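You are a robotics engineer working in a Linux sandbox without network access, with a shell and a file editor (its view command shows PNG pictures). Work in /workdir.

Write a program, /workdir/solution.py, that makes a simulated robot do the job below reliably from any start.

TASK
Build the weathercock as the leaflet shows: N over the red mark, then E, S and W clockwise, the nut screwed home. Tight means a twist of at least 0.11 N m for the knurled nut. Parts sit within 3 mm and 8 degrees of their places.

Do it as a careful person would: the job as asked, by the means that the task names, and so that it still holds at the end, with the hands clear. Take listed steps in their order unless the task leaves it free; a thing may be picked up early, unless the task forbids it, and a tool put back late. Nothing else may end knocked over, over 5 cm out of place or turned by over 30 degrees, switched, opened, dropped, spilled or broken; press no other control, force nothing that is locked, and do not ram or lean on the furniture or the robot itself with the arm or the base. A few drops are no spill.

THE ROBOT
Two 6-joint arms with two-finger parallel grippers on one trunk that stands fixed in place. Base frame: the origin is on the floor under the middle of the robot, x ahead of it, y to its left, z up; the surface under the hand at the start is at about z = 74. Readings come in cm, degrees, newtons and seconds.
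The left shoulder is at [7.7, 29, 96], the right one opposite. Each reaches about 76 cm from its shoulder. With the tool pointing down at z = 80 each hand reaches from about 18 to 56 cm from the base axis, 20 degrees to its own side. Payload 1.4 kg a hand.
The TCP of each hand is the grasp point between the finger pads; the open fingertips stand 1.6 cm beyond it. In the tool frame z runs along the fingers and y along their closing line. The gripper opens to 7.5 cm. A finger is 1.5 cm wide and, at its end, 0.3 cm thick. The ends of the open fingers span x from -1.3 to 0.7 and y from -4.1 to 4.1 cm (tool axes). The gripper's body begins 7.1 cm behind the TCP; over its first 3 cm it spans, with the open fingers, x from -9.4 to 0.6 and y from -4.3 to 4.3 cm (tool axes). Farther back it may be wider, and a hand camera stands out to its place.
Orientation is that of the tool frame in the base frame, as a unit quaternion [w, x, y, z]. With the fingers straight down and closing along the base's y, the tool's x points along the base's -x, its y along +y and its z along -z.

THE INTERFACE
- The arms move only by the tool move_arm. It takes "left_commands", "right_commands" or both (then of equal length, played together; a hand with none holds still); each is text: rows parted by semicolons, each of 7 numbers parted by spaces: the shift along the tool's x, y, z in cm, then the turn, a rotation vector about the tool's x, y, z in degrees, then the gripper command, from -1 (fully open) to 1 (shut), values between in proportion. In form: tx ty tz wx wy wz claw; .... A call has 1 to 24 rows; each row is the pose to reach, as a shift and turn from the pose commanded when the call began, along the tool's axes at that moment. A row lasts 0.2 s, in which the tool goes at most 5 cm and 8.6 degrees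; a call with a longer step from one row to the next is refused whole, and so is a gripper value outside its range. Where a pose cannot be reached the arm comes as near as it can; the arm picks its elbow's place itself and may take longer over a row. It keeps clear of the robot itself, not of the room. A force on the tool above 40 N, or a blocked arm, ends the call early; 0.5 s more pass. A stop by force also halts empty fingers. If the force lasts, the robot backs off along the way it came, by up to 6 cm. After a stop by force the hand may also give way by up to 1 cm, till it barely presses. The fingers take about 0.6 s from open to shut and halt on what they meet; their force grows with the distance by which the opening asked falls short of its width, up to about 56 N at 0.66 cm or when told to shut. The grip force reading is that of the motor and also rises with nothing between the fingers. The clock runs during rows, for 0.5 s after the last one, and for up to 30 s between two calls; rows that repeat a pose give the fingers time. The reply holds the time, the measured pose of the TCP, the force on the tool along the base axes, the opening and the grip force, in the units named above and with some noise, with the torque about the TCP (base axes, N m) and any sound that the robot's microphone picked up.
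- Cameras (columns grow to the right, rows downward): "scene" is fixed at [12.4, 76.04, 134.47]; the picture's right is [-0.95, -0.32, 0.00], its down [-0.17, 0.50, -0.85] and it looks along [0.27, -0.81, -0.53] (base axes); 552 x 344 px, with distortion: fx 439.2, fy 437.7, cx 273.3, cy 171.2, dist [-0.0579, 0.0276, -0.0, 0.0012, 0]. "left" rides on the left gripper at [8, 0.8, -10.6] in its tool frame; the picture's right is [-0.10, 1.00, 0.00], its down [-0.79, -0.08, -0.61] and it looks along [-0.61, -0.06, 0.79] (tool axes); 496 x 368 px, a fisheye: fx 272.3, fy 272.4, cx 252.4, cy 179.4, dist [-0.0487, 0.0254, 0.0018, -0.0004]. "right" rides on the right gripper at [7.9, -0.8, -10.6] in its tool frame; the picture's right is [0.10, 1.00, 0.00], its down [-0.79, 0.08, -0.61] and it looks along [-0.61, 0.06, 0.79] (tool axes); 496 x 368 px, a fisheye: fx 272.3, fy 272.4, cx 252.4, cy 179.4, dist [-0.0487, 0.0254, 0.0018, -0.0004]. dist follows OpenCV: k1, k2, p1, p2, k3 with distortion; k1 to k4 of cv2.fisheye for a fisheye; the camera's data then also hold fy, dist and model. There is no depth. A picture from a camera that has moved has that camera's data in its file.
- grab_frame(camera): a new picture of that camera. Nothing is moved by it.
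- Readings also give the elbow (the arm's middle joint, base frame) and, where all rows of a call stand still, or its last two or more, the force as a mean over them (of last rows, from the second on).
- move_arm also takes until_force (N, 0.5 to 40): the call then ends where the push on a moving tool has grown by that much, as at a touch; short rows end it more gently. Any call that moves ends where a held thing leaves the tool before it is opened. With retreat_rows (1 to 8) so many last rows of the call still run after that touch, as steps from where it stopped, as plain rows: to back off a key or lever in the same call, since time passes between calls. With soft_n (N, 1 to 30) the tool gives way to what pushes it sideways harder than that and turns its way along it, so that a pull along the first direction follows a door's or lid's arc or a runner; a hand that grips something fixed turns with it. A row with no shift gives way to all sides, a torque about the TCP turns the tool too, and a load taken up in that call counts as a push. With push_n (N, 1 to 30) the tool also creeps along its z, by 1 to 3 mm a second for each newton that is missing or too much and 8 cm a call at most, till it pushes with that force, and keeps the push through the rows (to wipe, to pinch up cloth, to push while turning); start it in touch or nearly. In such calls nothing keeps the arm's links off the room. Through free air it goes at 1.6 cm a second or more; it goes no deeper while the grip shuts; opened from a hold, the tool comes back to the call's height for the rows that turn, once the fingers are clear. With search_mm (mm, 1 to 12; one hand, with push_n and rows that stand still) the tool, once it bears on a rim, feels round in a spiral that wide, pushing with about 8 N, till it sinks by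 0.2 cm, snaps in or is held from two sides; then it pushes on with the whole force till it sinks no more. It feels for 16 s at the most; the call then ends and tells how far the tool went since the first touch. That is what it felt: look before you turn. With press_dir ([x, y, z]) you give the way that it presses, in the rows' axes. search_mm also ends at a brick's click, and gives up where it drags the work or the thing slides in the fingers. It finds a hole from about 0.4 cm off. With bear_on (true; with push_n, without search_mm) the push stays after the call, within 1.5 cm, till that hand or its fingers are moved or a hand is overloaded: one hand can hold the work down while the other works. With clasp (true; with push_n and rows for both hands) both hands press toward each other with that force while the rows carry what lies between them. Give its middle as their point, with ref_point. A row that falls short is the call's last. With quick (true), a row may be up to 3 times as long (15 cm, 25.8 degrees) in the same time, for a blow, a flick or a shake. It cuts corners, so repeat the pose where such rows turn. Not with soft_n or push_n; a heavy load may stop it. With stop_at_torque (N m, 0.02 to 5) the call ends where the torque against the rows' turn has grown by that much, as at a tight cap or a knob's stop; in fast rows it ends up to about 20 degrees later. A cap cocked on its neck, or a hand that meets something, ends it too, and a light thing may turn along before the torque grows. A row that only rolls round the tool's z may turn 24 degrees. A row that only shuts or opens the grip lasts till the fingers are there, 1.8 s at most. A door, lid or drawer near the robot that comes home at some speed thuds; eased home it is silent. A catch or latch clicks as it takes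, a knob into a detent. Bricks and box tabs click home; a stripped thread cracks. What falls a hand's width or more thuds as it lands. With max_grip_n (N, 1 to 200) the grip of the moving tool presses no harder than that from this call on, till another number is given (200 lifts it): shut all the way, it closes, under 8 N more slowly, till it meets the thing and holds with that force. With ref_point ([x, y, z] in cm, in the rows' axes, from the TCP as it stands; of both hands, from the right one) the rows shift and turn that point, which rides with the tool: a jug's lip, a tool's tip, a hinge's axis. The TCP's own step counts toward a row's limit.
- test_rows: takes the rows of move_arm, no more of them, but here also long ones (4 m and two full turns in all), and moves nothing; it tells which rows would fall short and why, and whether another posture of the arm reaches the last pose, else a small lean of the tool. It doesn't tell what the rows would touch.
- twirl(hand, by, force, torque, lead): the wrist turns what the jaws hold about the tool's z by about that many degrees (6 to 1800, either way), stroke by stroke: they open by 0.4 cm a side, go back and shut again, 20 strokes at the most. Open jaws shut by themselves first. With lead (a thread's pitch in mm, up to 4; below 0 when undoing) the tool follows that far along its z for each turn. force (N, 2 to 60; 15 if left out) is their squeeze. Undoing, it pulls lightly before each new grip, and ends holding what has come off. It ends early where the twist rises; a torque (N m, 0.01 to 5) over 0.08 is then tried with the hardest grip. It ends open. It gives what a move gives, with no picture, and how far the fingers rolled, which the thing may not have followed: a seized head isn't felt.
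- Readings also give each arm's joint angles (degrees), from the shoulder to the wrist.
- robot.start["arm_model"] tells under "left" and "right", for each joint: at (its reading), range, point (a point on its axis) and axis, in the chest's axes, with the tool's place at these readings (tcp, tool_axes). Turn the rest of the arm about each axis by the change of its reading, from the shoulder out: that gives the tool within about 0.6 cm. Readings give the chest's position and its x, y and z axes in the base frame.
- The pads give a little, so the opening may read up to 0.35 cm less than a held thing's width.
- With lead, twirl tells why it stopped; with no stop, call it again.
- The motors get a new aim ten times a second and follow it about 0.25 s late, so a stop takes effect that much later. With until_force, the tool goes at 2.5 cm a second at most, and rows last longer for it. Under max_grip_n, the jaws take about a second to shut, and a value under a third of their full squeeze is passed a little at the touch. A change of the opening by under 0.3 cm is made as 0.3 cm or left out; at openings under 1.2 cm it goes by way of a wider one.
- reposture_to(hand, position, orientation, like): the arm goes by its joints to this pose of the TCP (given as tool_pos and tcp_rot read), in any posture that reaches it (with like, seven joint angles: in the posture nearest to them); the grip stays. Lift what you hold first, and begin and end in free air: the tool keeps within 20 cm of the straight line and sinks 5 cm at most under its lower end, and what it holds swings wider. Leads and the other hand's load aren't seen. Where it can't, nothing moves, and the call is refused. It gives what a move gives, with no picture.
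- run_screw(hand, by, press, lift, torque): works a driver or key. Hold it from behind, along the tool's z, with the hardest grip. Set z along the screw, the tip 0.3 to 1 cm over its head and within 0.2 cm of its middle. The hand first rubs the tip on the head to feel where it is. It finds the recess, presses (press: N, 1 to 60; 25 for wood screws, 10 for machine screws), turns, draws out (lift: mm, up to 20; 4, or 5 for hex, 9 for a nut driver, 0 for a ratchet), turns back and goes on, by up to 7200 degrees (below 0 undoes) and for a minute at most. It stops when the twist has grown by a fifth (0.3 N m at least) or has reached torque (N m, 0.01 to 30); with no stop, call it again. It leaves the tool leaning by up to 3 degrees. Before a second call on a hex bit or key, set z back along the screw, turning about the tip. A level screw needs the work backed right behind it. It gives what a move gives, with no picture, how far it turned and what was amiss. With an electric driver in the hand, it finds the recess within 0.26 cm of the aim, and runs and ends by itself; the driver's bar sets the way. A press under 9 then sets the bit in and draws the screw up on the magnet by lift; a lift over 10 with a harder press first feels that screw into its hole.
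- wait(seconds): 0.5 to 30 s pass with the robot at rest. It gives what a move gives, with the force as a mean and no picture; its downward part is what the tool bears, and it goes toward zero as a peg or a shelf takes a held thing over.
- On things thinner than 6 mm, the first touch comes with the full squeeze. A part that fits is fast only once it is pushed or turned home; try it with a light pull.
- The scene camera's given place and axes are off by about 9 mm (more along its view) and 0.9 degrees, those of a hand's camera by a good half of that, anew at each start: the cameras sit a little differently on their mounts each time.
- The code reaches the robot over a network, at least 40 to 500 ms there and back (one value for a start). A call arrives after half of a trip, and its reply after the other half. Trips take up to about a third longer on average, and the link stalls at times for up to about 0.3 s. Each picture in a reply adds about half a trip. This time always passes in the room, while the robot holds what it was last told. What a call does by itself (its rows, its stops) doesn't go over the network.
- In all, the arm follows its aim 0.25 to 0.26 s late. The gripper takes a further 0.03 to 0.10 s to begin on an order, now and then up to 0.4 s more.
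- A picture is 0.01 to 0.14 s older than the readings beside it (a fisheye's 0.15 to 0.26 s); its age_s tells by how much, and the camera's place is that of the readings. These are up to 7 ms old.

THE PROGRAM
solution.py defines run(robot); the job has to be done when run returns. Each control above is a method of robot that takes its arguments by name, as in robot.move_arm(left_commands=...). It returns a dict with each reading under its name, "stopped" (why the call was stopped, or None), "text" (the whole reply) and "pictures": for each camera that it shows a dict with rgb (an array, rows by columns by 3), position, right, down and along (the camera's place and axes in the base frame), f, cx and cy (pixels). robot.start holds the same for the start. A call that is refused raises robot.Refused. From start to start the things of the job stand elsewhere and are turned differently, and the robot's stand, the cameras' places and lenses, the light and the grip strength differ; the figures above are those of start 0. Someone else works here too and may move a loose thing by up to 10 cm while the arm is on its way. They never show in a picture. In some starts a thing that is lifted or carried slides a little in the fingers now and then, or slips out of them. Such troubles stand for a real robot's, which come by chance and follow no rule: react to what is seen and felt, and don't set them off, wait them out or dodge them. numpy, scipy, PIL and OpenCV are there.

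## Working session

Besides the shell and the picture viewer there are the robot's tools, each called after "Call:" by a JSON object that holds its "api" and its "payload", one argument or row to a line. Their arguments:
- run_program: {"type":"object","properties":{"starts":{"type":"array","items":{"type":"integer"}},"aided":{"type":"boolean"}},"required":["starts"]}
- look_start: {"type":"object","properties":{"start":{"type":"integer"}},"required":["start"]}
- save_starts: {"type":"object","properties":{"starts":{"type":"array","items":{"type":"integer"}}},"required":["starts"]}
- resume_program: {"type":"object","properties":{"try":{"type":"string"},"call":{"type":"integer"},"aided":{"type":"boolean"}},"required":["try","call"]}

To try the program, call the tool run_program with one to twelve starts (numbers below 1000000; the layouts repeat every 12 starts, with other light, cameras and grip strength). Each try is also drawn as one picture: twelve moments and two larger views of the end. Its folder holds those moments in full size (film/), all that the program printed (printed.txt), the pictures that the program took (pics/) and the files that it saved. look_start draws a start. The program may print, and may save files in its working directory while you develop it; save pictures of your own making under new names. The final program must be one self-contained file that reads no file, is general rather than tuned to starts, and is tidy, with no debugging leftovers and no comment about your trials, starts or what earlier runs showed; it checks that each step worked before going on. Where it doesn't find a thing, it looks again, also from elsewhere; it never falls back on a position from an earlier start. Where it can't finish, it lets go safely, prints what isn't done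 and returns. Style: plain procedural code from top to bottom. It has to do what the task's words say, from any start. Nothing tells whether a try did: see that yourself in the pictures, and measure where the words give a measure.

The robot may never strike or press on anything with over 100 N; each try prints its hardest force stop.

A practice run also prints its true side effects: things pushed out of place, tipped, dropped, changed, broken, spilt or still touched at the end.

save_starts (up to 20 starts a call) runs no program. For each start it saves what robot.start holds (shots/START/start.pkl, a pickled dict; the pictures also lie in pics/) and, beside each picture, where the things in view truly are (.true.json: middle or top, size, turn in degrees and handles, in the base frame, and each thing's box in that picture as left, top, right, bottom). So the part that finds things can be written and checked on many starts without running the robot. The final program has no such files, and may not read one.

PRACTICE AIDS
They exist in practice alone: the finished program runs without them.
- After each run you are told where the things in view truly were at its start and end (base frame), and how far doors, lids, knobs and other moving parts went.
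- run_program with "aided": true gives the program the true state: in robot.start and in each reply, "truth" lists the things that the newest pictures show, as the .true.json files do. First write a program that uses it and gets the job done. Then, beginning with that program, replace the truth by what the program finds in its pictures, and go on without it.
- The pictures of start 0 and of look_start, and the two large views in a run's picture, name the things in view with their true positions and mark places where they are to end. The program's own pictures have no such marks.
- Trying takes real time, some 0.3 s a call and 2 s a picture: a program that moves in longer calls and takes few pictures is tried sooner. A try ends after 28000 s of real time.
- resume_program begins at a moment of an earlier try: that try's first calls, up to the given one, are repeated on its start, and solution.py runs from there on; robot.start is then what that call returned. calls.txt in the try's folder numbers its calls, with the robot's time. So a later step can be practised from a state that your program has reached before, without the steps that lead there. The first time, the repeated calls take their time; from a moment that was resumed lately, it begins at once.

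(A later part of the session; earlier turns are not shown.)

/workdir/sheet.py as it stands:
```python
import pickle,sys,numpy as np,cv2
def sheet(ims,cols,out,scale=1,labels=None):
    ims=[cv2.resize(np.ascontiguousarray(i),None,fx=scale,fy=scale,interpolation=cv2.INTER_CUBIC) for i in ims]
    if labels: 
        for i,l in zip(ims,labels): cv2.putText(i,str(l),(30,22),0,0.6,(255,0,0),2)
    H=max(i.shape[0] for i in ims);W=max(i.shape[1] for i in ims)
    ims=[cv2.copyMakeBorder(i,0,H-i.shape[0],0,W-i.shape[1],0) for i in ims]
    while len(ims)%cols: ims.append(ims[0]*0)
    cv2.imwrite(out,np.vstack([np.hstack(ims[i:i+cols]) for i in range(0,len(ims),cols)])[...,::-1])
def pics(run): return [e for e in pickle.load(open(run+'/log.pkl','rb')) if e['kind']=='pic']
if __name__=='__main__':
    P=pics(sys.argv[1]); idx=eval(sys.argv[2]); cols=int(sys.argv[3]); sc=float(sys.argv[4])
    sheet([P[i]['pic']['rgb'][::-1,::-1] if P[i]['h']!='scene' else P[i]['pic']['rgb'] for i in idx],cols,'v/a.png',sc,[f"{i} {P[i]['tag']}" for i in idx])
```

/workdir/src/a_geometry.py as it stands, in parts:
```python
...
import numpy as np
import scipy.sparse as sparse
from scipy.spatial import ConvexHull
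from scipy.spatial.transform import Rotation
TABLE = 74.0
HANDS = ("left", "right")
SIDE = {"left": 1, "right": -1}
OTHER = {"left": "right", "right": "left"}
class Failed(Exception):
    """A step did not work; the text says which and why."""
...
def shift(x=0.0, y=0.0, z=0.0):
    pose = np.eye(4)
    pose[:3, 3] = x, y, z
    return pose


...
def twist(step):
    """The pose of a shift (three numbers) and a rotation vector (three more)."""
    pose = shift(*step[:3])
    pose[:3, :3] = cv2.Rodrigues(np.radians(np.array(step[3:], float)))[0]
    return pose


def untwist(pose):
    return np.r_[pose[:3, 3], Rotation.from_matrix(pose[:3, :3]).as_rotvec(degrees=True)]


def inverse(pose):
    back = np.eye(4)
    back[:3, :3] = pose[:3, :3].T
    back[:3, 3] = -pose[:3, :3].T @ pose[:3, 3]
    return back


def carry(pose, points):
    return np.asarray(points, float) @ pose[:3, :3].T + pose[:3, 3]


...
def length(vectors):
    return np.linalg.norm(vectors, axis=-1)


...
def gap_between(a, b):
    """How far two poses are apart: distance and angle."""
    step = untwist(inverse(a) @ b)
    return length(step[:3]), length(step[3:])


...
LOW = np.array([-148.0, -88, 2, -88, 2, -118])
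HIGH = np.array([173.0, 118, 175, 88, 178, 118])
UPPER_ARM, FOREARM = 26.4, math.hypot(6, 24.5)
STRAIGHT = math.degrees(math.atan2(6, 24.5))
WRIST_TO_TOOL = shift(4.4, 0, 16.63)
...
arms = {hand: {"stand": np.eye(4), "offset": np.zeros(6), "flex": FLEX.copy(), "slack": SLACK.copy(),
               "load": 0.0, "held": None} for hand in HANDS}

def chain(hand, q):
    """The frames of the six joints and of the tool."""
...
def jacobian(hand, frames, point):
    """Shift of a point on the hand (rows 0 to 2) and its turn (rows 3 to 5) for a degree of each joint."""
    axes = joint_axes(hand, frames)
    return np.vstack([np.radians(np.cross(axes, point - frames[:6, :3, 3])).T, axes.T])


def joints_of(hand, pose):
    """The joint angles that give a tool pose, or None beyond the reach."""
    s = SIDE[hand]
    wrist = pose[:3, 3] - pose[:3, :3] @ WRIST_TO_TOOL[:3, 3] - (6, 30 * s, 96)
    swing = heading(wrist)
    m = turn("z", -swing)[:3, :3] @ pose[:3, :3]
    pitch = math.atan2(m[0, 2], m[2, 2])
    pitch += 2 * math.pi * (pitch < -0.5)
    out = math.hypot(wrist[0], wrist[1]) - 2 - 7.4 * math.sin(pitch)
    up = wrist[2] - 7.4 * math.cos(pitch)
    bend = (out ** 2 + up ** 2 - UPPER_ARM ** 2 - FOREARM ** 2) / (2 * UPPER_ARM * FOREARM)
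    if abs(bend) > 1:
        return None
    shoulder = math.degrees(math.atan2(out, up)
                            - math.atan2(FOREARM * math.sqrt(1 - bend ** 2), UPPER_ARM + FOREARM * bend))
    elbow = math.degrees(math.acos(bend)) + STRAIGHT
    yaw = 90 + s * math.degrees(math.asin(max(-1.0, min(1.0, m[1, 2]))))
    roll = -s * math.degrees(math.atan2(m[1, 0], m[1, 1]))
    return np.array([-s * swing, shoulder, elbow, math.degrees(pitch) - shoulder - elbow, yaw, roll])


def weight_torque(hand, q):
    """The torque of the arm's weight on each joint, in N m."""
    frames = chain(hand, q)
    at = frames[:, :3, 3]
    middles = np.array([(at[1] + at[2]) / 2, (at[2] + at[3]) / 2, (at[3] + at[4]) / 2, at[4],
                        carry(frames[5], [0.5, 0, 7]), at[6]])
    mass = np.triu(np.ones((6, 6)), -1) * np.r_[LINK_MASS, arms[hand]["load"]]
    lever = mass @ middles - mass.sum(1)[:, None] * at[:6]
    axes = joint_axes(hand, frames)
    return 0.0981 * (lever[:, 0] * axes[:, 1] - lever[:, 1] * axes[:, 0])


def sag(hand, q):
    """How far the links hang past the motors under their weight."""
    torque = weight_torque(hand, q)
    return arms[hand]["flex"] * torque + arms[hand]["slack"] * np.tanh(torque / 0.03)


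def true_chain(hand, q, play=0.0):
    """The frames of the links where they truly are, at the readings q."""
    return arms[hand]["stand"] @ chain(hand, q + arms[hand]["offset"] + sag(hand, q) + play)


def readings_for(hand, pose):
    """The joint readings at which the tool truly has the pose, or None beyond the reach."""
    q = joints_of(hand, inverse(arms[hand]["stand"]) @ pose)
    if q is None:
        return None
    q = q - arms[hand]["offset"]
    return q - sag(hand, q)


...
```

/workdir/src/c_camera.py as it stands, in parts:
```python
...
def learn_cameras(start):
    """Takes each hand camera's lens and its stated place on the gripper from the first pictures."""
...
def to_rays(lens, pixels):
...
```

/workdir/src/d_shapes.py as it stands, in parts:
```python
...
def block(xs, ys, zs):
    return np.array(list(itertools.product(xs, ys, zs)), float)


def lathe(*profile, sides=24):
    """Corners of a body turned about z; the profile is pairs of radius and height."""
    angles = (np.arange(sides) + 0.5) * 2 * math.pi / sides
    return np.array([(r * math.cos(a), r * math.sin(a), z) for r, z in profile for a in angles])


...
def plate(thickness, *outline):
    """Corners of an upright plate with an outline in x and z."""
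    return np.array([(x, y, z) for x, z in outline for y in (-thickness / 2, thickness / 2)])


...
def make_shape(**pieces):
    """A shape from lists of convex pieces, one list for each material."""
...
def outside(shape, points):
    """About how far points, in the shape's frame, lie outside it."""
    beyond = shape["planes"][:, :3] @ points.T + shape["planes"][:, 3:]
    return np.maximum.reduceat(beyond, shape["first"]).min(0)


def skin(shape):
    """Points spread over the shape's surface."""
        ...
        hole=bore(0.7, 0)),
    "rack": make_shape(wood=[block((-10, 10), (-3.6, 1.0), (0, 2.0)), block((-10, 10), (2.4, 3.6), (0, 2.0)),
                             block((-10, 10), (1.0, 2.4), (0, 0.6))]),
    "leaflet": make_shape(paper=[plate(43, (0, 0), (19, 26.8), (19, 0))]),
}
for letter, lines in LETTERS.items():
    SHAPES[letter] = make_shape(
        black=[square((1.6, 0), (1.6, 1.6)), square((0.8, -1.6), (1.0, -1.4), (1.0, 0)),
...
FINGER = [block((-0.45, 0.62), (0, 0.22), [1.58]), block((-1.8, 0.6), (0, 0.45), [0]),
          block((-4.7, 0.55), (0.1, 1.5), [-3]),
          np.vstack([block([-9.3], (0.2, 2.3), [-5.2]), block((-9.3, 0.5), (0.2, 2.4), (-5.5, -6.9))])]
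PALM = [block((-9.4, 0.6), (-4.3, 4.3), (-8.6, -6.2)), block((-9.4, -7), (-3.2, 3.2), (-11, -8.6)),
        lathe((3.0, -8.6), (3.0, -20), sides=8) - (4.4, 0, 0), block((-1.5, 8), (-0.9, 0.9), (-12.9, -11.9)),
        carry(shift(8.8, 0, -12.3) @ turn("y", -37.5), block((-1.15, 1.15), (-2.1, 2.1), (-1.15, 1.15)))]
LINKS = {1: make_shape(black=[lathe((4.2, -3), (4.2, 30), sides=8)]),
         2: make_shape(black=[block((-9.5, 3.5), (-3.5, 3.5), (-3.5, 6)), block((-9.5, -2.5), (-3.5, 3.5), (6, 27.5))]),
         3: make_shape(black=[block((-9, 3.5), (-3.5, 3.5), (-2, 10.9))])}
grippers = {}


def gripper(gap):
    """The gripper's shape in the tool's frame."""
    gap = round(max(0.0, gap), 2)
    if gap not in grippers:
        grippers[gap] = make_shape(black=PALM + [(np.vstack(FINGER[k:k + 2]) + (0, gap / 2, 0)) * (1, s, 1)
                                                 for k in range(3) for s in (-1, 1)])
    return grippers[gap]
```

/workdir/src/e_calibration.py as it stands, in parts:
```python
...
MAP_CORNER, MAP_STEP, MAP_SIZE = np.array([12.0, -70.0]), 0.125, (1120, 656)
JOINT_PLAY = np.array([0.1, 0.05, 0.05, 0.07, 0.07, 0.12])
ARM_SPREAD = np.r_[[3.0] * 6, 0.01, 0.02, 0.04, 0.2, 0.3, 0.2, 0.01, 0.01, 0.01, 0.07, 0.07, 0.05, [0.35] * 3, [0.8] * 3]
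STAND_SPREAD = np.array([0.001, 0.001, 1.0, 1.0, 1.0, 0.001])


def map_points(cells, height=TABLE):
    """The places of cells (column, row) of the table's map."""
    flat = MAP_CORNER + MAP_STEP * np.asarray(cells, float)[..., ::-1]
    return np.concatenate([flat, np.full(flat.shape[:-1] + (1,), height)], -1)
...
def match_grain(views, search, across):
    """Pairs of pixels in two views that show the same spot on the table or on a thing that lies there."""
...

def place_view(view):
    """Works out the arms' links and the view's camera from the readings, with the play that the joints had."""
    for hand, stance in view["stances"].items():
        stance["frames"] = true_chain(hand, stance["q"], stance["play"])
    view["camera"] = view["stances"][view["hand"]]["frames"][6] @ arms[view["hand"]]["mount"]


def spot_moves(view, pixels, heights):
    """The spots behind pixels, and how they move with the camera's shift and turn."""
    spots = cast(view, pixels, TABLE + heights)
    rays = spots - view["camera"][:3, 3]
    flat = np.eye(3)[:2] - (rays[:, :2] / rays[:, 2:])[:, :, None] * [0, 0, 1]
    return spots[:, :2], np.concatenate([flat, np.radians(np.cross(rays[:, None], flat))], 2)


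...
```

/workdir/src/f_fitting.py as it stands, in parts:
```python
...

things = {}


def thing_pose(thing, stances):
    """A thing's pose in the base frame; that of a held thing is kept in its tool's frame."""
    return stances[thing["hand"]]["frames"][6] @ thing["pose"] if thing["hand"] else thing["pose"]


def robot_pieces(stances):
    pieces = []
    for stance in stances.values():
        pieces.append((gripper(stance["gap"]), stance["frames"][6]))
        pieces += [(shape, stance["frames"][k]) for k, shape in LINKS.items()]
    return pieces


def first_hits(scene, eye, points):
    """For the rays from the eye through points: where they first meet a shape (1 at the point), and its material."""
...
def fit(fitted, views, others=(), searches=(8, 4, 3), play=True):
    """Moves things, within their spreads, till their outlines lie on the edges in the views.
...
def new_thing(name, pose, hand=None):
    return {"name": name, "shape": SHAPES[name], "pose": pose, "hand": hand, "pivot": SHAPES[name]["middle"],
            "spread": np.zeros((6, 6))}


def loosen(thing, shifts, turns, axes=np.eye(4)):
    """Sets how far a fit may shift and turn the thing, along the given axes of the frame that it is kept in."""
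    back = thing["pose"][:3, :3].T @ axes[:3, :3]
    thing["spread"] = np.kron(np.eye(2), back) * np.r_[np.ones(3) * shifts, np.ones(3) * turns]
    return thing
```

View /workdir/v/a.png

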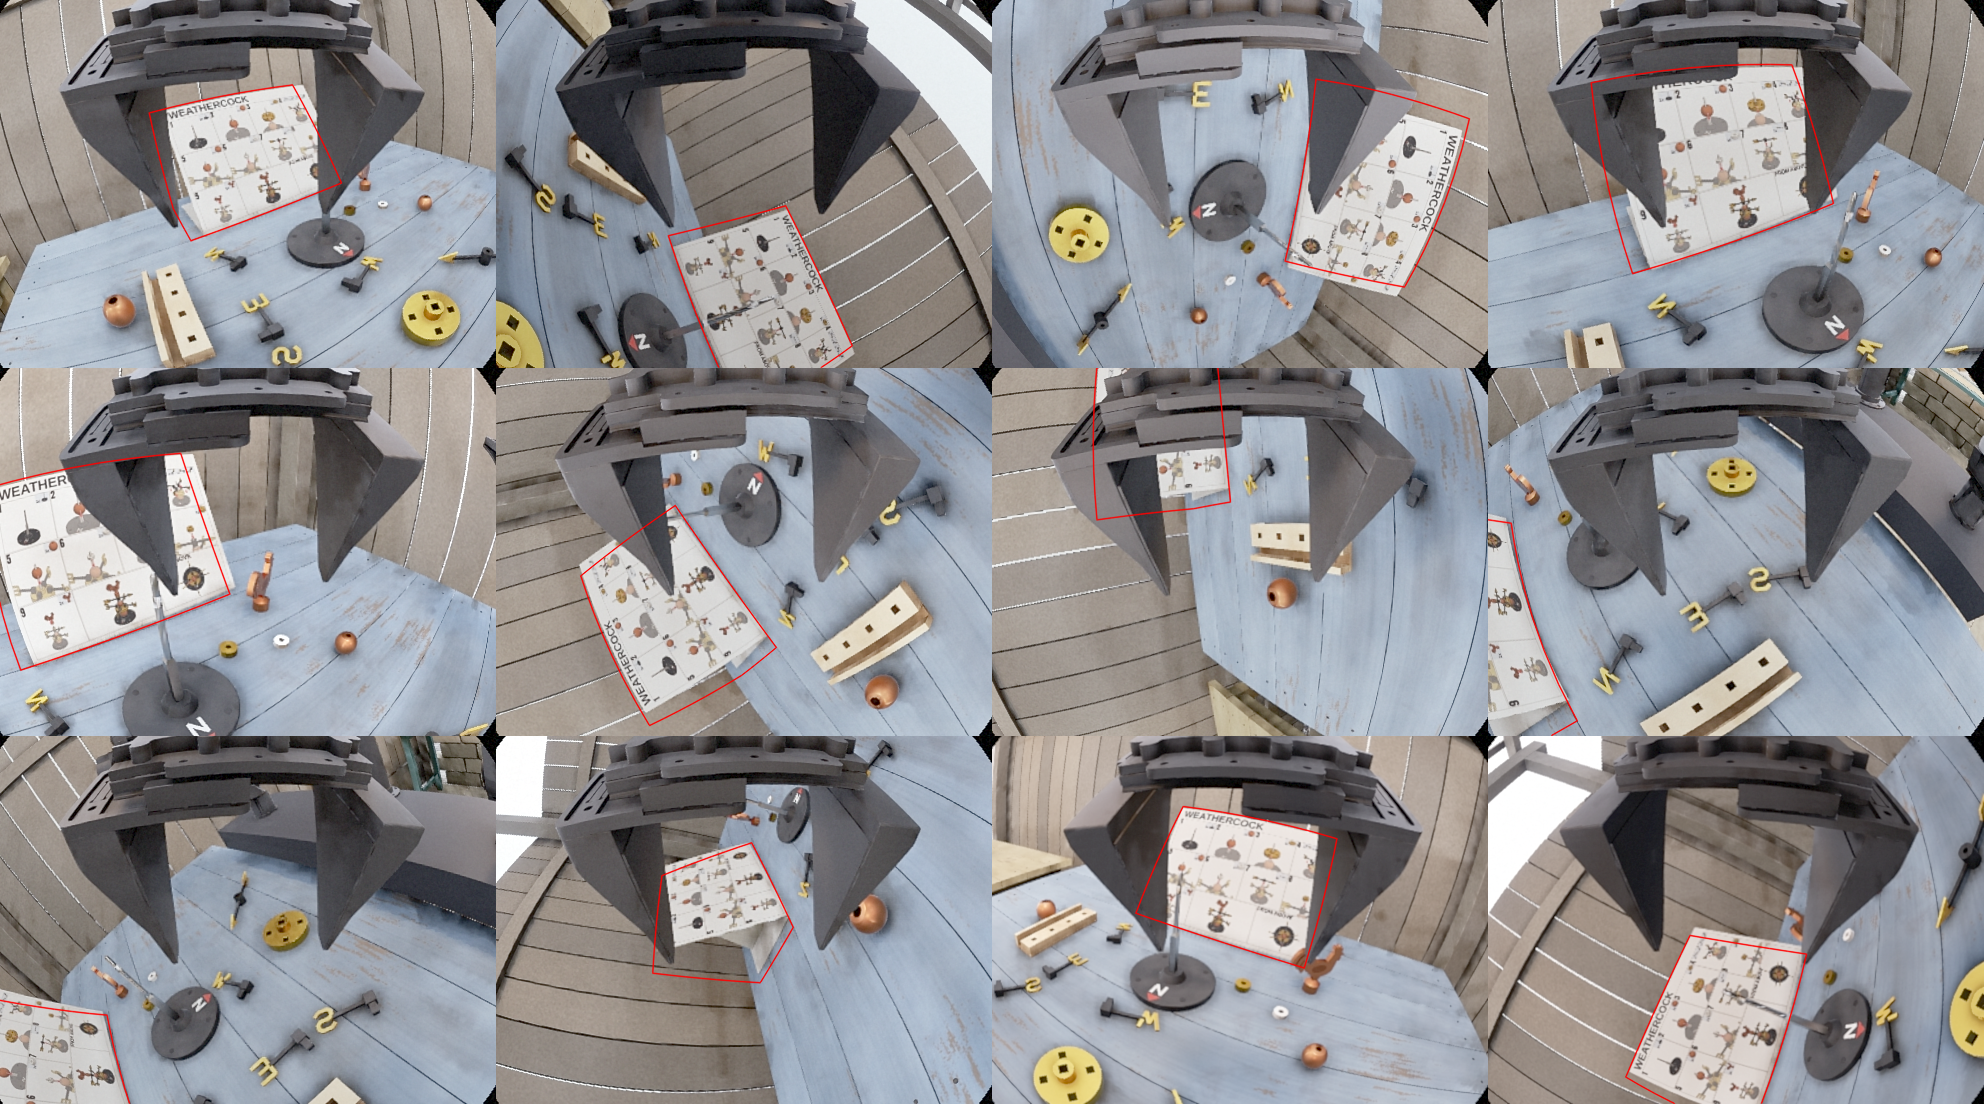

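```bash
cd /workdir && python3 - <<'E'
import re
p='src/a_geometry.py'; s=open(p).read()
a=s.index('def joints_of'); b=s.index('def weight_torque')
s=s[:a]+'''def joints_of(hand, poses):
    """The joint angles that give a tool pose or an array of them; beyond the reach the elbow is stretched."""
    s = SIDE[hand]
    x, y, z = np.moveaxis(poses[..., :3, :] @ np.r_[-WRIST_TO_TOOL[:3, 3], 1] - (6, 30 * s, 96), -1, 0)
    swing = np.arctan2(y, x)
    ahead, aside = np.moveaxis((poses[..., 0, :3] + 1j * poses[..., 1, :3]) * np.exp(-1j * swing)[..., None], -1, 0), None
    pitch = np.arctan2(ahead[2].real, poses[..., 2, 2])
    pitch = pitch + 2 * math.pi * (pitch < -0.5)
    out, up = np.hypot(x, y) - 2 - 7.4 * np.sin(pitch), z - 7.4 * np.cos(pitch)
    bend = np.arccos(np.clip((out ** 2 + up ** 2 - UPPER_ARM ** 2 - FOREARM ** 2) / (2 * UPPER_ARM * FOREARM), -1, 1))
    shoulder = np.arctan2(out, up) - np.arctan2(FOREARM * np.sin(bend), UPPER_ARM + FOREARM * np.cos(bend))
    elbow = bend + math.radians(STRAIGHT)
    yaw = math.pi / 2 + s * np.arcsin(np.clip(ahead[2].imag, -1, 1))
    roll = -s * np.arctan2(ahead[0].imag, ahead[1].imag)
    return np.degrees(np.stack([-s * swing, shoulder, elbow, pitch - shoulder - elbow, yaw, roll], -1))


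'''.replace("ahead, aside = np.moveaxis((poses[..., 0, :3] + 1j * poses[..., 1, :3]) * np.exp(-1j * swing)[..., None], -1, 0), None","axes = np.moveaxis((poses[..., 0, :3] + 1j * poses[..., 1, :3]) * np.exp(-1j * swing)[..., None], -1, 0)").replace('ahead[','axes[')+s[b:]
a=s.index('def readings_for')
s=s[:a]+'''def rough_readings(hand, poses):
    """The joint readings for true tool poses, leaving out the sag."""
    return joints_of(hand, inverse(arms[hand]["stand"]) @ poses) - arms[hand]["offset"]


def readings_for(hand, pose):
    """The joint readings at which the tool truly has the pose."""
    q = rough_readings(hand, pose)
    return q - sag(hand, q) - arms[hand]["stance"]["play"]


def joint_room(hand, q):
    """Degrees left to the nearest joint's end, to the stretched elbow or to the wrist's dead point."""
    stretch = q[..., 2] + min(0, arms[hand]["offset"][2]) - STRAIGHT - 4
    return np.minimum(np.minimum(q - LOW, HIGH - q).min(-1), np.minimum(stretch / 2, 80 - abs(q[..., 4] - 90)))


'''
s=s.replace('''def inverse(pose):
    back = np.eye(4)
    back[:3, :3] = pose[:3, :3].T
    back[:3, 3] = -pose[:3, :3].T @ pose[:3, 3]
    return back
''','''def inverse(pose):
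    return np.linalg.inv(pose)
''')
s=s.replace('''"load": 0.0, "held": None} for''','''"load": 0.0} for''')
s=s.replace("import scipy.sparse as sparse\n","")
open(p,'w').write(s)

p='src/d_shapes.py'; s=open(p).read()
a=s.index('    "rack": make_shape'); b=s.index('    "leaflet"')
s=s[:a]+'''    "rack": make_shape(wood=[block((-10, 10), (-3.3, 0.7), (0, 2.4)), block((-10, 10), (2.3, 3.3), (0, 2.9)),
                             block((-10, 10), (0.7, 2.3), (0, 0.6))]),
'''+s[b:]
open(p,'w').write(s)
E
cat > src/b_motion.py <<'E'
# ---------------------------------------------------------------- moving

FRICTION = np.array([0.42, 0.70, 0.45, 0.33, 0.48, 0.42])
BACKLASH = 0.16
WIDEST = 7.5
link = {}


def take_stance(hand, play):
    """Notes how the arm stands now; pictures share that note till the arm moves again."""
    arm = arms[hand]
    arm["stance"] = {"q": arm["q"], "gap": arm["gap"], "play": play, "frames": true_chain(hand, arm["q"], play)}


def read(reply, hand):
    """Takes an arm's readings out of a reply; the tool's position refines the rounded joint angles.

    The first joint has backlash: the arm's swing follows its motor only once that is taken up.
    """
    arm = arms[hand]
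    q = np.array(reply[hand + "_joint angles"], float)[[0, 1, 3, 4, 5, 6]]
    frames = chain(hand, q)
    moves = jacobian(hand, frames, frames[6, :3, 3])[:3]
    miss = np.array(reply[hand + "_tool_pos"]) - frames[6, :3, 3]
    q += moves.T @ np.linalg.solve(moves @ moves.T + 0.01 * np.eye(3), miss)
    arm["motor"] = q.copy()
    q[0] = np.clip(arm.get("swing", q[0]), q[0] - BACKLASH, q[0] + BACKLASH)
    arm.update(q=q, swing=q[0], gap=reply[hand + "_finger_gap"], reply=reply)
    take_stance(hand, arm["stance"]["play"] if "stance" in arm else np.zeros(6))


def connect(robot):
    link["robot"] = robot
    for hand, arm in arms.items():
        read(robot.start, hand)
        arm.update(aim=arm["q"].copy(), way=np.zeros(6), bias=np.zeros(6), opening=WIDEST, adrift=False)


def tool(hand):
    """Where the tool truly is."""
    return arms[hand]["stance"]["frames"][6]


def send(hand, aims, **options):
    """Plays a list of joint aims as rows; false if the robot ended the move early."""
    arm = arms[hand]
    poses = [chain(hand, arm["aim"])[6]]
    steps = []
    for before, after in zip([arm["aim"]] + aims, aims):
        distance, angle = gap_between(poses[-1], chain(hand, after)[6])
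        count = max(1, math.ceil(max(distance / 4.2, angle / 7.5)))
        for k in range(1, count + 1):
            steps.append(before + (after - before) * k / count)
            poses.append(chain(hand, steps[-1])[6])
    claw = 1 - 2 * arm["opening"] / WIDEST
    for first in range(0, len(steps), 24):
        rows = [np.r_[untwist(inverse(poses[first]) @ pose), claw] for pose in poses[first + 1:first + 25]]
        text = "; ".join(" ".join("%.4f" % value for value in row) for row in rows)
        reply = link["robot"].move_arm(**{hand + "_commands": text}, **options)
        read(reply, hand)
        arm["aim"] = steps[first + len(rows) - 1]
        if reply["stopped"] or any("out of reach" in key for key in reply):
            arm.update(aim=arm["motor"].copy(), way=np.zeros(6), adrift=True)
            return False
    return True


def follow(hand, path, **options):
    """Runs through joint readings, each joint's aim leading by its friction in the way that it goes."""
    arm = arms[hand]
    here, way, aims = arm["q"].copy(), arm["way"].copy(), []
    for q in path:
        moving = abs(q - here) > 0.025
        way = np.where(moving, np.sign(q - here), way)
        if not aims and (way != arm["way"]).any():
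            aims.append(here + arm["bias"] + 0.8 * FRICTION * way)
        if moving[0] and way[0] * (here[0] - arm["swing"]) < 0:
            arm["swing"] = here[0]
        here = np.where(moving, q, here)
        aims.append(q + arm["bias"] + FRICTION * way)
    aims = [np.clip(aim, LOW + 0.3, HIGH - 0.3) for aim in aims]
    for aim in aims:
        aim[2] = max(aim[2], STRAIGHT + 3)
    arm["way"] = way
    return send(hand, aims + aims[-1:], **options)


def learn_bias(hand):
    """In free air, what the joints lag beyond their friction is a bias of the motors."""
    arm = arms[hand]
    arm["bias"] = np.clip(arm["aim"] - arm["q"] - FRICTION * arm["way"], -4, 4)


def eased(count):
    """Shares of a move that starts and ends gently."""
    return (1 - np.cos(math.pi * np.arange(1, count + 1) / count)) / 2


def between(start, end, share):
    return start @ twist(untwist(inverse(start) @ end) * share)


def glide(hand, pose, speed=6.0, **options):
    """Moves the tool to a pose in a straight line, at about so many cm a second."""
    distance, angle = gap_between(tool(hand), pose)
    count = 1 + math.ceil(5 * max(distance, angle / 4) / speed)
    return follow(hand, [readings_for(hand, between(tool(hand), pose, share)) for share in eased(count)], **options)


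def grip(hand, opening, force=200):
    """Opens or shuts the fingers, pressing with so many newtons at most; gives their gap."""
    arm = arms[hand]
    arm["opening"] = opening
    send(hand, [arm["aim"]] * 3, max_grip_n=force)
    return arm["gap"]


def settle(hand, q, within=0.06, tries=6):
    """Creeps up on the joint readings q in free air."""
    arm = arms[hand]
    for _ in range(tries):
        distance, angle = gap_between(chain(hand, q)[6], chain(hand, arm["q"])[6])
        if distance < within and angle < 5 * within:
            break
        miss = q - arm["q"]
        way = np.where(abs(miss) > (0.03, 0.03, 0.05, 0.08, 0.08, 0.15), np.sign(miss), arm["way"])
        aim = arm["aim"] + miss * (way == np.sign(miss)) + 0.7 * FRICTION * (way - arm["way"])
        arm["way"] = way
        if not send(hand, [np.clip(aim, LOW + 0.3, HIGH - 0.3)] * 2):
            break
    learn_bias(hand)


E
cat >> src/c_camera.py <<'E'
def place_view(view):
    """Works out the arms' links and the view's camera from the readings, with the play that the joints had."""
    for hand, stance in view["stances"].items():
        stance["frames"] = true_chain(hand, stance["q"], stance["play"])
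    view["camera"] = view["stances"][view["hand"]]["frames"][6] @ arms[view["hand"]]["mount"]


def stances_now():
    return {hand: arm["stance"] for hand, arm in arms.items()}


def look(hand):
    """A new view from the hand's camera."""
    rgb = link["robot"].grab_frame(camera=hand)["pictures"][hand]["rgb"]
    view = {"hand": hand, "rgb": rgb, "image": rgb.astype(np.float32), "lens": arms[hand]["lens"],
            "stances": stances_now()}
    place_view(view)
    return view


E
git mv -k src/e_calibration.py src/h_calibration.py 2>/dev/null || mv src/e_calibration.py src/h_calibration.py
python3 - <<'E'
p='/workdir/src/h_calibration.py'; s=open(p).read()
a=s.index('def place_view'); b=s.index('def spot_moves')
s=s[:a]+s[b:]
s=s.replace("JOINT_PLAY = np.array([0.1, 0.05, 0.05, 0.07, 0.07, 0.12])\n","")
s=s.replace("STAND_SPREAD = np.array([0.001, 0.001, 1.0, 1.0, 1.0, 0.001])\n",'''STAND_SPREAD = np.array([0.001, 0.001, 1.0, 1.0, 1.0, 0.001])
SURVEY = [(29, -14, 116, 48, 100, 7), (67, -11, 144, -10, 142, 108), (1, 46, 41, 73, 94, 100), (3, 3, 140, -11, 30, 111),
          (-70, 4, 125, 76, 40, 57), (23, 44, 40, 75, 88, 4), (43, 42, 47, 60, 91, 12), (55, -6, 146, -10, 148, -84),
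          (30, 26, 91, 74, 139, -85), (51, 19, 111, 78, 158, 9), (24, 27, 71, 79, 100, -96), (9, -4, 109, 54, 67, -107),
          (-32, 3, 135, -23, 51, -107)]
''')
s=s.rstrip()+'''


def clear_pixels(view):
    """A mask of the pixels that the robot itself does not cover."""
    columns, rows = view["lens"]["size"]
    rays = to_rays(view["lens"], np.dstack(np.meshgrid(np.arange(1.5, columns, 4), np.arange(1.5, rows, 4))))
    reach, _ = first_hits(robot_pieces(view["stances"]), view["camera"][:3, 3], carry(view["camera"], 30 * rays.reshape(-1, 3)))
    clear = np.isinf(reach).reshape(rays.shape[:2]) & (rays[..., 2] > 0.5)
    return cv2.erode(cv2.resize(clear.astype(np.uint8), (columns, rows)), np.ones((13, 13), np.uint8))


def align_fingers(hand, views):
    """The table cannot tell a turn of the last joint from one of the camera about it; the fingers' outline can."""
    fingers = {**new_thing("nut", np.eye(4), hand), "shape": fingers_shape(arms[hand]["gap"]), "pivot": -WRIST_TO_TOOL[:3, 3]}
    fit([loosen(fingers, 0, (0, 0, 2))], [view for view in views if view["hand"] == hand], play=False)
    arms[hand]["offset"][5] -= SIDE[hand] * untwist(fingers["pose"])[5]
    arms[hand]["mount"] = inverse(fingers["pose"]) @ arms[hand]["mount"]


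def calibrate():
    """Looks at the table from many postures and works out where hands and cameras truly are; gives the views."""
    things["unknown"] = new_thing("unknown", shift(0, 0, TABLE))
    views = []
    for hand in HANDS:
        park(OTHER[hand])
        for q in SURVEY:
            travel(hand, np.array(q, float))
            views.append(look(hand))
            views[-1]["clear"] = clear_pixels(views[-1])
    state = np.zeros(54 + 6 * len(views))
    for search, across, coarse in ((24, False, 3), (32, True, 3), (10, True, 0.3)):
        share = adjust(views, *match_grain(views, search, across), state, coarse)
    if share < 0.4:
        raise Failed("the views of the table do not agree, so the arms are not calibrated")
    for hand in HANDS:
        align_fingers(hand, views)
        take_stance(hand, np.zeros(6))
    for view in views:
        place_view(view)
    return views


'''
open(p,'w').write(s)
p='/workdir/src/f_fitting.py'; s=open(p).read()
s=s.replace("things = {}\n","JOINT_PLAY = np.array([0.1, 0.05, 0.05, 0.07, 0.07, 0.12])\nthings = {}\n")
open(p,'w').write(s)
p='/workdir/src/d_shapes.py'; s=open(p).read()
s=s.replace('''    "leaflet": make_shape(paper=[plate(43, (0, 0), (19, 26.8), (19, 0))]),
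''','''    "leaflet": make_shape(paper=[plate(43, (0, 0), (19, 26.8), (19, 0))]),
    "unknown": make_shape(paper=[block((17, 100), (-70, 70), (0, 11)), block((44, 100), (-25, 35), (0, 19.7)),
                                 plate(70, (69, 0), (88, 27), (100, 0))]),
''')
s=s.replace('''grippers = {}

''','''TRUNK = make_shape(black=[block((-10, 17), (-46.5, 46.5), (81, 87.5)), lathe((5, 87), (5, 150), sides=8) - (5, 0, 0),
                          block((-12, 10), (-9, 9), (132, 155))])
grippers = {}

''')
a=s.index('def gripper(gap)')
s=s[:a]+'''def finger_pieces(gap):
    return [(np.vstack(FINGER[k:k + 2]) + (0, gap / 2, 0)) * (1, s, 1) for k in range(3) for s in (-1, 1)]


def fingers_shape(gap):
    return make_shape(black=finger_pieces(gap)[:4])


def gripper(gap):
    """The gripper's shape in the tool's frame."""
    gap = round(max(0.0, gap) * 20) / 20
    if gap not in grippers:
        grippers[gap] = make_shape(black=PALM + finger_pieces(gap))
    return grippers[gap]


'''
open(p,'w').write(s)
E
cat > src/g_paths.py <<'E'
# ---------------------------------------------------------------- keeping clear

PARKED = np.array([-35.0, -15, 110, 60, 90, 0])
SWEEP = np.radians([65, 70, 52, 28, 22, 14])
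MARGIN = 2.5
chance = np.random.default_rng(1)


def held_by(hand):
    return next((thing for thing in things.values() if thing["hand"] == hand), None)


def obstacles_for(hand, but=()):
    """The shapes, with their poses, that an arm has to keep clear of."""
    stances = stances_now()
    loose = [thing for name, thing in things.items() if thing["hand"] != hand and name not in but]
    other = stances[OTHER[hand]]
    return ([(thing["shape"], thing_pose(thing, stances)) for thing in loose] + [(TRUNK, np.eye(4))]
            + [(padded(shape), pose) for shape, pose in robot_pieces({OTHER[hand]: other})])


def padded(shape):
    """A shape that stands for one with a centimetre more all round."""
    return {**shape, "planes": shape["planes"] - (0, 0, 0, 1), "skin": skin(shape), "radius": shape["radius"] + 1}


def separation(movers, obstacles, enough=8.0):
    """The least distance between two lists of shapes with their poses, as far as it is less than enough."""
    middles = np.array([carry(pose, shape["middle"]) for shape, pose in obstacles])
    radii = np.array([shape["radius"] for shape, _ in obstacles])
    for mover in movers:
        apart = length(middles - carry(mover[1], mover[0]["middle"])) - radii - mover[0]["radius"]
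        for k in np.flatnonzero(apart < enough):
            (small, small_pose), (large, large_pose) = sorted([mover, obstacles[k]], key=lambda item: item[0]["radius"])
            pose = inverse(large_pose) @ small_pose
            if outside(large, carry(pose, small["middle"][None]))[0] < enough + small["radius"]:
                enough = min(enough, outside(large, carry(pose, skin(small))).min())
    return enough


def height_of(shape, pose):
    """How far a shape's lowest corner is above the table."""
    return (shape["corners"] @ pose[2, :3]).min() + pose[2, 3] - TABLE


def clearance(hand, q, obstacles, gap=None, load=None):
    """How far the arm at readings q, with its load (shape and pose in the tool's frame), is from touching."""
    frames = arms[hand]["stand"] @ chain(hand, q + arms[hand]["offset"])
    movers = [(gripper(arms[hand]["gap"] if gap is None else gap), frames[6])]
    movers += [(load[0], frames[6] @ load[1])] if load else []
    least = separation(movers, [(LINKS[1], frames[1])], min(height_of(*mover) for mover in movers))
    return separation(movers + [(LINKS[k], frames[k]) for k in (2, 3)], obstacles, min(least, 8.0))


def find_path(hand, goal):
    """Corners of a clear way through the joints to the goal, or None. Near its ends it may pass closer to things."""
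    start, obstacles, held = arms[hand]["q"], obstacles_for(hand), held_by(hand)
    load = held and (held["shape"], held["pose"])
    ends = [(q, clearance(hand, q, obstacles, load=load) - 0.2) for q in (start, goal)]

    def free(a, b):
        span, done = abs(b - a) @ SWEEP, 0.0
        while done < span:
            q = a + (b - a) * done / span
            needed = min([MARGIN] + [room + 0.08 * abs(q - end) @ SWEEP for end, room in ends])
            spare = clearance(hand, q, obstacles, load=load) - needed
            if spare < 0:
                return False
            done += 1.5 * spare + 1.5
        return True

    trees = [[[start]], [[goal]]]
    if free(start, goal):
        return [start, goal]
    for attempt in range(1500):
        own, other = trees[attempt % 2], trees[1 - attempt % 2]
        wish = start + (goal - start) * chance.random() + (chance.normal(size=6) - (0, 0.7, 0, 0, 0, 0)) * (8 + attempt / 15)
        branch = min(own, key=lambda path: abs(path[-1] - wish) @ SWEEP)
        q = branch[-1] + (wish - branch[-1]) * min(1, 25 / (abs(wish - branch[-1]) @ SWEEP))
        if joint_room(hand, q) > 2 and free(q, branch[-1]):
            own.append(branch + [q])
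            meeting = min(other, key=lambda path: abs(path[-1] - q) @ SWEEP)
            if free(q, meeting[-1]):
                path = (own[-1] + meeting[::-1])[::1 - 2 * (attempt % 2)]
                corners = [0]
                while corners[-1] < len(path) - 1:
                    first = corners[-1]
                    corners.append(next(k for k in range(len(path) - 1, first, -1)
                                        if k == first + 1 or free(path[first], path[k])))
                return [path[k] for k in corners]
    return None


def travel(hand, goal):
    """Takes the arm to the joint readings by a clear way, sending the other arm off first if it is in the way."""
    if clearance(hand, goal, obstacles_for(hand)[-4:]) < min(MARGIN, clearance(hand, goal, [(TRUNK, np.eye(4))])):
        park(OTHER[hand])
    corners = find_path(hand, goal)
    if corners is None:
        raise Failed("no clear way for the %s arm" % hand)
    take_stance(hand, np.zeros(6))
    path = []
    for a, b in zip(corners, corners[1:]):
        count = 2 + math.ceil(max(abs(b - a).max() / 5, abs(b - a) @ SWEEP / 6))
        path += [a + (b - a) * share for share in eased(count)]
    if not follow(hand, path):
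        raise Failed("the %s arm was stopped on its way" % hand)
    learn_bias(hand)


def park(hand):
    if abs(arms[hand]["q"] - PARKED).max() > 3:
        travel(hand, PARKED)


E
cat > dev_base.py <<'E'
import pickle, time, os
np.set_printoptions(precision=2,suppress=True,linewidth=200)
VIEWS=[]; LOG=[]
class Spy:
    def __init__(s,r): s.r=r; s.start=r.start; s.Refused=r.Refused; s.truth=r.start.get('truth'); s.n=0
    def __getattr__(s,k):
        def f(**kw):
            rep=getattr(s.r,k)(**kw); s.n+=1
            if rep.get('truth'): s.truth=rep['truth']
            LOG.append(dict(n=s.n,call=k,kw=kw,reply={a:b for a,b in rep.items() if a!='pictures'},aims={h:arms[h].get('aim') for h in HANDS}))
            if rep.get('stopped') or any('out of reach' in x for x in rep): print('!! call',s.n,rep.get('stopped'),[(x,rep[x]) for x in rep if 'out of reach' in x])
            return rep
        return f
_look=look
def look(hand):
    v=_look(hand); v['n']=link['robot'].n; v['truth']=LOG[-1]['reply'].get('truth'); v['things']={n:(t['pose'],t['hand']) for n,t in things.items()}; VIEWS.append(v); return v
def save():
    pickle.dump(([{k:x for k,x in v.items() if k not in('image',)} for v in VIEWS],arms),open('views.pkl','wb')); pickle.dump(LOG,open('log.pkl','wb'))
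def load_cal(path):
    V,A=pickle.load(open(path,'rb'))
    for h in HANDS:
        for k in ('stand','offset','flex','slack','mount'): arms[h][k]=A[h][k]
        take_stance(h,np.zeros(6))
    for v in V: v['image']=v['rgb'].astype(np.float32)
    return V
E
cat > d_cal.py <<'E'
_adjust=adjust
def adjust(*a):
    r=_adjust(*a); print('share',round(r,2),sum(len(x[0]) for x in a[1].values())); return r
def run(robot):
    connect(Spy(robot)); learn_cameras(robot.start); t=time.time()
    try: calibrate(); park('right')
    finally: save()
    print('time',time.time()-t,link['robot'].n)
E
./build.sh d_cal.py && cat > t2.py <<'E'
from dbg import *
import time
V=load('all0.pkl')[:26]
for h in HANDS:
    arms[h]['gap']=7.49; take_stance(h,np.zeros(6))
    q=np.array([20,30,80,40,100,30.]); print(joints_of(h,chain(h,q)[6]), joints_of(h,np.array([chain(h,q)[6]]*2)).shape)
    o=arms[h]['offset'].copy(); t=time.time(); align_fingers(h,V); print(o,arms[h]['offset'],time.time()-t)
    for v in V: place_view(v)
    align_fingers(h,V); print(arms[h]['offset'])
    for v in V: place_view(v)
t=time.time(); c=clear_pixels(V[0]); print(time.time()-t)
sheet([v['rgb']*(clear_pixels(v)[...,None]) for v in V[:26:5]],3,'v/a.png')
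things['unknown']=new_thing('unknown',shift(0,0,74))
for h in HANDS: arms[h].update(stand=np.eye(4),offset=np.zeros(6),q=PARKED); take_stance(h,np.zeros(6))
for q in SURVEY+[PARKED]:
    t=time.time(); q=np.array(q,float); p=find_path('left',q); print(len(p),round(clearance('left',q,obstacles_for('left')),1),round(time.time()-t,2)); arms['left']['q']=q
E
python3 t2.py
```

```text
[ 20.  30.  80.  40. 100.  30.] (2, 6)
[ 1.01 -0.16 -0.31  1.61 -0.43 -1.65] [ 1.01 -0.16 -0.31  1.61 -0.43 -1.92] 0.17151498794555664
[ 1.01 -0.16 -0.31  1.61 -0.43 -1.92]
[ 20.  30.  80.  40. 100.  30.] (2, 6)
[-0.3   0.42 -0.74  4.8   2.77  2.81] [-0.3   0.42 -0.74  4.8   2.77  2.56] 0.16017985343933105
[-0.3   0.42 -0.74  4.8   2.77  2.56]
0.02638840675354004
2 8.0 0.08
2 7.9 0.02
2 2.6 0.09
3 1.9 0.11
3 6.6 0.07
4 3.9 0.13
2 3.5 0.01
3 6.6 0.14
3 1.3 0.1
3 4.9 0.03
2 3.6 0.03
2 5.8 0.02
4 5.0 0.05
2 8.0 0.01
```

Call:
{"api": "run_program", "payload": {
  "starts": [0,1,5],
  "aided": true
}}

```text
start 0: the program ran to its end; ended at 289 s after 83 calls; force stops 0; side effects: none; picture: runs/010_start0/film.png
truly, at the start (base frame, cm): large copper ball middle [54.5, 34.2, 76.3], turned -177.0 degrees; compass hub middle [29.0, -3.4, 75.5], turned -35.0 degrees; north arm middle [60.9, 13.8, 74.6], turned 27.0 degrees; east arm middle [44.9, 14.4, 74.6], turned -1.0 degrees; south arm middle [34.9, 16.6, 74.6], turned -29.0 degrees; west arm middle [43.0, -3.2, 74.6], turned -67.0 degrees; small copper ball middle [47.5, -29.6, 75.6], turned 73.0 degrees; bearing ring middle [55.6, -23.0, 74.4], turned -138.0 degrees; wind arrow middle [27.9, -21.9, 75.2], turned 45.0 degrees; copper cockerel middle [64.9, -26.6, 79.1], turned -64.0 degrees; knurled nut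 middle [59.1, -15.2, 74.6], turned -43.0 degrees; weathercock foot middle [54.0, -4.0, 83.8], turned -90.0 degrees
truly, at the end (base frame, cm): large copper ball middle [54.5, 34.2, 76.3], turned -177.0 degrees; compass hub middle [29.0, -3.4, 75.5], turned -35.0 degrees; north arm middle [60.9, 13.8, 74.6], turned 27.0 degrees; south arm middle [34.9, 16.6, 74.6], turned -29.0 degrees; west arm middle [43.0, -3.2, 74.6], turned -67.0 degrees; small copper ball middle [47.5, -29.6, 75.6], turned 73.0 degrees; bearing ring middle [55.6, -23.0, 74.4], turned -138.0 degrees; wind arrow middle [27.9, -21.9, 75.2], turned 45.0 degrees; copper cockerel middle [64.9, -26.6, 79.1], turned -64.0 degrees; knurled nut middle [59.1, -15.2, 74.6], turned -43.0 degrees
share 0.55 5775
share 0.6 12522
share 0.67 14391
time 347.03936076164246 83

start 1: the program ran to its end; ended at 276 s after 84 calls; force stops 0; side effects: none; picture: runs/010_start1/film.png
truly, at the start (base frame, cm): large copper ball middle [33.4, 11.6, 76.3], turned 89.0 degrees; compass hub middle [55.3, 16.6, 75.5], turned -95.0 degrees; north arm middle [37.7, 23.0, 74.6], turned 87.0 degrees; east arm middle [64.0, 27.4, 74.6], turned -94.0 degrees; south arm middle [68.9, 37.8, 74.6], turned -120.0 degrees; west arm middle [57.7, 47.1, 74.6], turned -67.0 degrees; small copper ball middle [33.6, 1.7, 75.6], turned 136.0 degrees; bearing ring middle [44.6, -37.9, 74.4], turned 1.0 degrees; wind arrow middle [30.6, -18.8, 75.2], turned -57.0 degrees; copper cockerel middle [60.2, -30.6, 79.1], turned 125.0 degrees; knurled nut middle [41.8, -8.1, 74.6], turned 168.0 degrees; weathercock foot middle [54.0, 1.0, 83.8], turned -90.0 degrees
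truly, at the end (base frame, cm): large copper ball middle [33.4, 11.6, 76.3], turned 89.0 degrees; compass hub middle [55.3, 16.6, 75.5], turned -95.0 degrees; north arm middle [37.7, 23.0, 74.6], turned 87.0 degrees; east arm middle [64.0, 27.4, 74.6], turned -94.0 degrees; south arm middle [68.9, 37.8, 74.6], turned -120.0 degrees; west arm middle [57.7, 47.1, 74.6], turned -67.0 degrees; small copper ball middle [33.6, 1.7, 75.6], turned 136.0 degrees; bearing ring middle [44.6, -37.9, 74.4], turned 1.0 degrees; wind arrow middle [30.6, -18.8, 75.2], turned -57.0 degrees; copper cockerel middle [60.2, -30.6, 79.1], turned 125.0 degrees; knurled nut middle [41.8, -8.1, 74.6], turned 168.0 degrees
share 0.44 7381
share 0.48 12506
share 0.55 15043
time 342.89551973342896 84

start 5: the program ran to its end; ended at 270 s after 82 calls; force stops 0; side effects: none; picture: runs/010_start5/film.png
truly, at the start (base frame, cm): large copper ball middle [35.7, 14.5, 76.3], turned 57.0 degrees; compass hub middle [44.2, 33.2, 75.5], turned 142.0 degrees; north arm middle [43.1, 47.5, 74.6], turned -69.0 degrees; east arm middle [69.2, 32.5, 74.6], turned 175.0 degrees; south arm middle [75.1, 42.6, 74.6], turned -157.0 degrees; west arm middle [59.1, 31.3, 74.6], turned 71.0 degrees; small copper ball middle [35.8, 3.5, 75.6], turned -87.0 degrees; bearing ring middle [49.5, 0.5, 74.4], turned 151.0 degrees; wind arrow middle [48.1, -24.2, 75.2], turned -161.0 degrees; copper cockerel middle [62.5, -1.7, 79.1], turned -129.0 degrees; knurled nut middle [43.9, -3.0, 74.6], turned 65.0 degrees; weathercock foot middle [59.0, 16.0, 83.8], turned -90.0 degrees
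truly, at the end (base frame, cm): large copper ball middle [35.7, 14.5, 76.3], turned 57.0 degrees; compass hub middle [44.2, 33.2, 75.5], turned 142.0 degrees; north arm middle [43.1, 47.5, 74.6], turned -69.0 degrees; east arm middle [69.2, 32.5, 74.6], turned 175.0 degrees; south arm middle [75.1, 42.6, 74.6], turned -157.0 degrees; west arm middle [59.1, 31.3, 74.6], turned 71.0 degrees; small copper ball middle [35.8, 3.5, 75.6], turned -87.0 degrees; bearing ring middle [49.5, 0.5, 74.4], turned 151.0 degrees; wind arrow middle [48.1, -24.2, 75.2], turned -161.0 degrees; copper cockerel middle [62.5, -1.7, 79.1], turned -129.0 degrees; knurled nut middle [43.9, -3.0, 74.6], turned 65.0 degrees
share 0.54 5716
share 0.55 11053
share 0.65 13489
time 332.0205385684967 82
```

```bash
cd /workdir && ls runs/010_start0 && python3 - <<'E'
from dbg import *
for s in (0,1,5):
    V,A=pickle.load(open(f'runs/010_start{s}/views.pkl','rb'))
    print(s,untwist(A['left']['stand']))
    for h in HANDS:
        print(h,A[h]['offset'],A[h]['flex'],A[h]['slack'],np.array([v['stances'][h]['play'] for v in V if v['hand']==h]).std(0))
L=pickle.load(open('runs/010_start0/log.pkl','rb'))
print(L[1]['reply'].keys())
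E
```

```text
calls.txt
film
film.png
log.pkl
pics
printed.txt
solution.py
views.pkl
0 [ 0.8   0.1  -0.47  0.08 -0.62 -0.  ]
left [ 0.98 -0.09 -0.26  1.56 -0.45 -2.06] [0.   0.04 0.03 0.24 0.63 0.04] [ 0.   -0.   -0.    0.12  0.03  0.06] [0.07 0.03 0.03 0.04 0.05 0.09]
right [-0.33  0.41 -0.77  4.79  2.76  2.7 ] [0.   0.03 0.04 0.32 0.63 0.02] [ 0.    0.   -0.    0.1   0.05  0.03] [0.09 0.05 0.04 0.07 0.06 0.1 ]
1 [ 0.65 -0.1  -0.05 -0.07 -0.51 -0.  ]
left [-0.47  0.01 -0.1  -0.69 -1.58 -0.43] [0.   0.03 0.05 0.37 0.78 0.02] [ 0.    0.   -0.    0.15  0.04  0.04] [0.05 0.03 0.02 0.03 0.05 0.11]
right [-0.2  -0.43  0.38 -1.18 -0.75 -1.06] [0.   0.05 0.06 0.37 0.63 0.01] [ 0.   -0.    0.    0.11  0.06  0.01] [0.07 0.03 0.02 0.04 0.04 0.07]
5 [ 1.19  0.12 -0.67  0.09 -0.92 -0.01]
left [ 1.53 -0.39  0.05  1.17  0.4  -2.02] [0.   0.06 0.04 0.4  0.69 0.03] [ 0.   -0.    0.    0.13  0.04  0.05] [0.05 0.03 0.02 0.05 0.05 0.09]
right [-1.95  0.44 -0.66  5.54 -1.96 -1.11] [0.   0.03 0.05 0.26 0.54 0.  ] [ 0.    0.   -0.    0.12  0.06  0.01] [0.09 0.03 0.04 0.07 0.06 0.12]
dict_keys(['stopped', 'text', 'time', 'left_tool_pos', 'left_tcp_rot', 'left_contact_force', 'left_torque', 'left_finger_gap', 'left_gripper_force', 'left_joint angles', 'left_elbow', 'right_tool_pos', 'right_tcp_rot', 'right_contact_force', 'right_torque', 'right_finger_gap', 'right_gripper_force', 'right_joint angles', 'right_elbow', "right joints allow a turn about the tool's z of", 'chest position', 'chest axes', 'truth'])
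```

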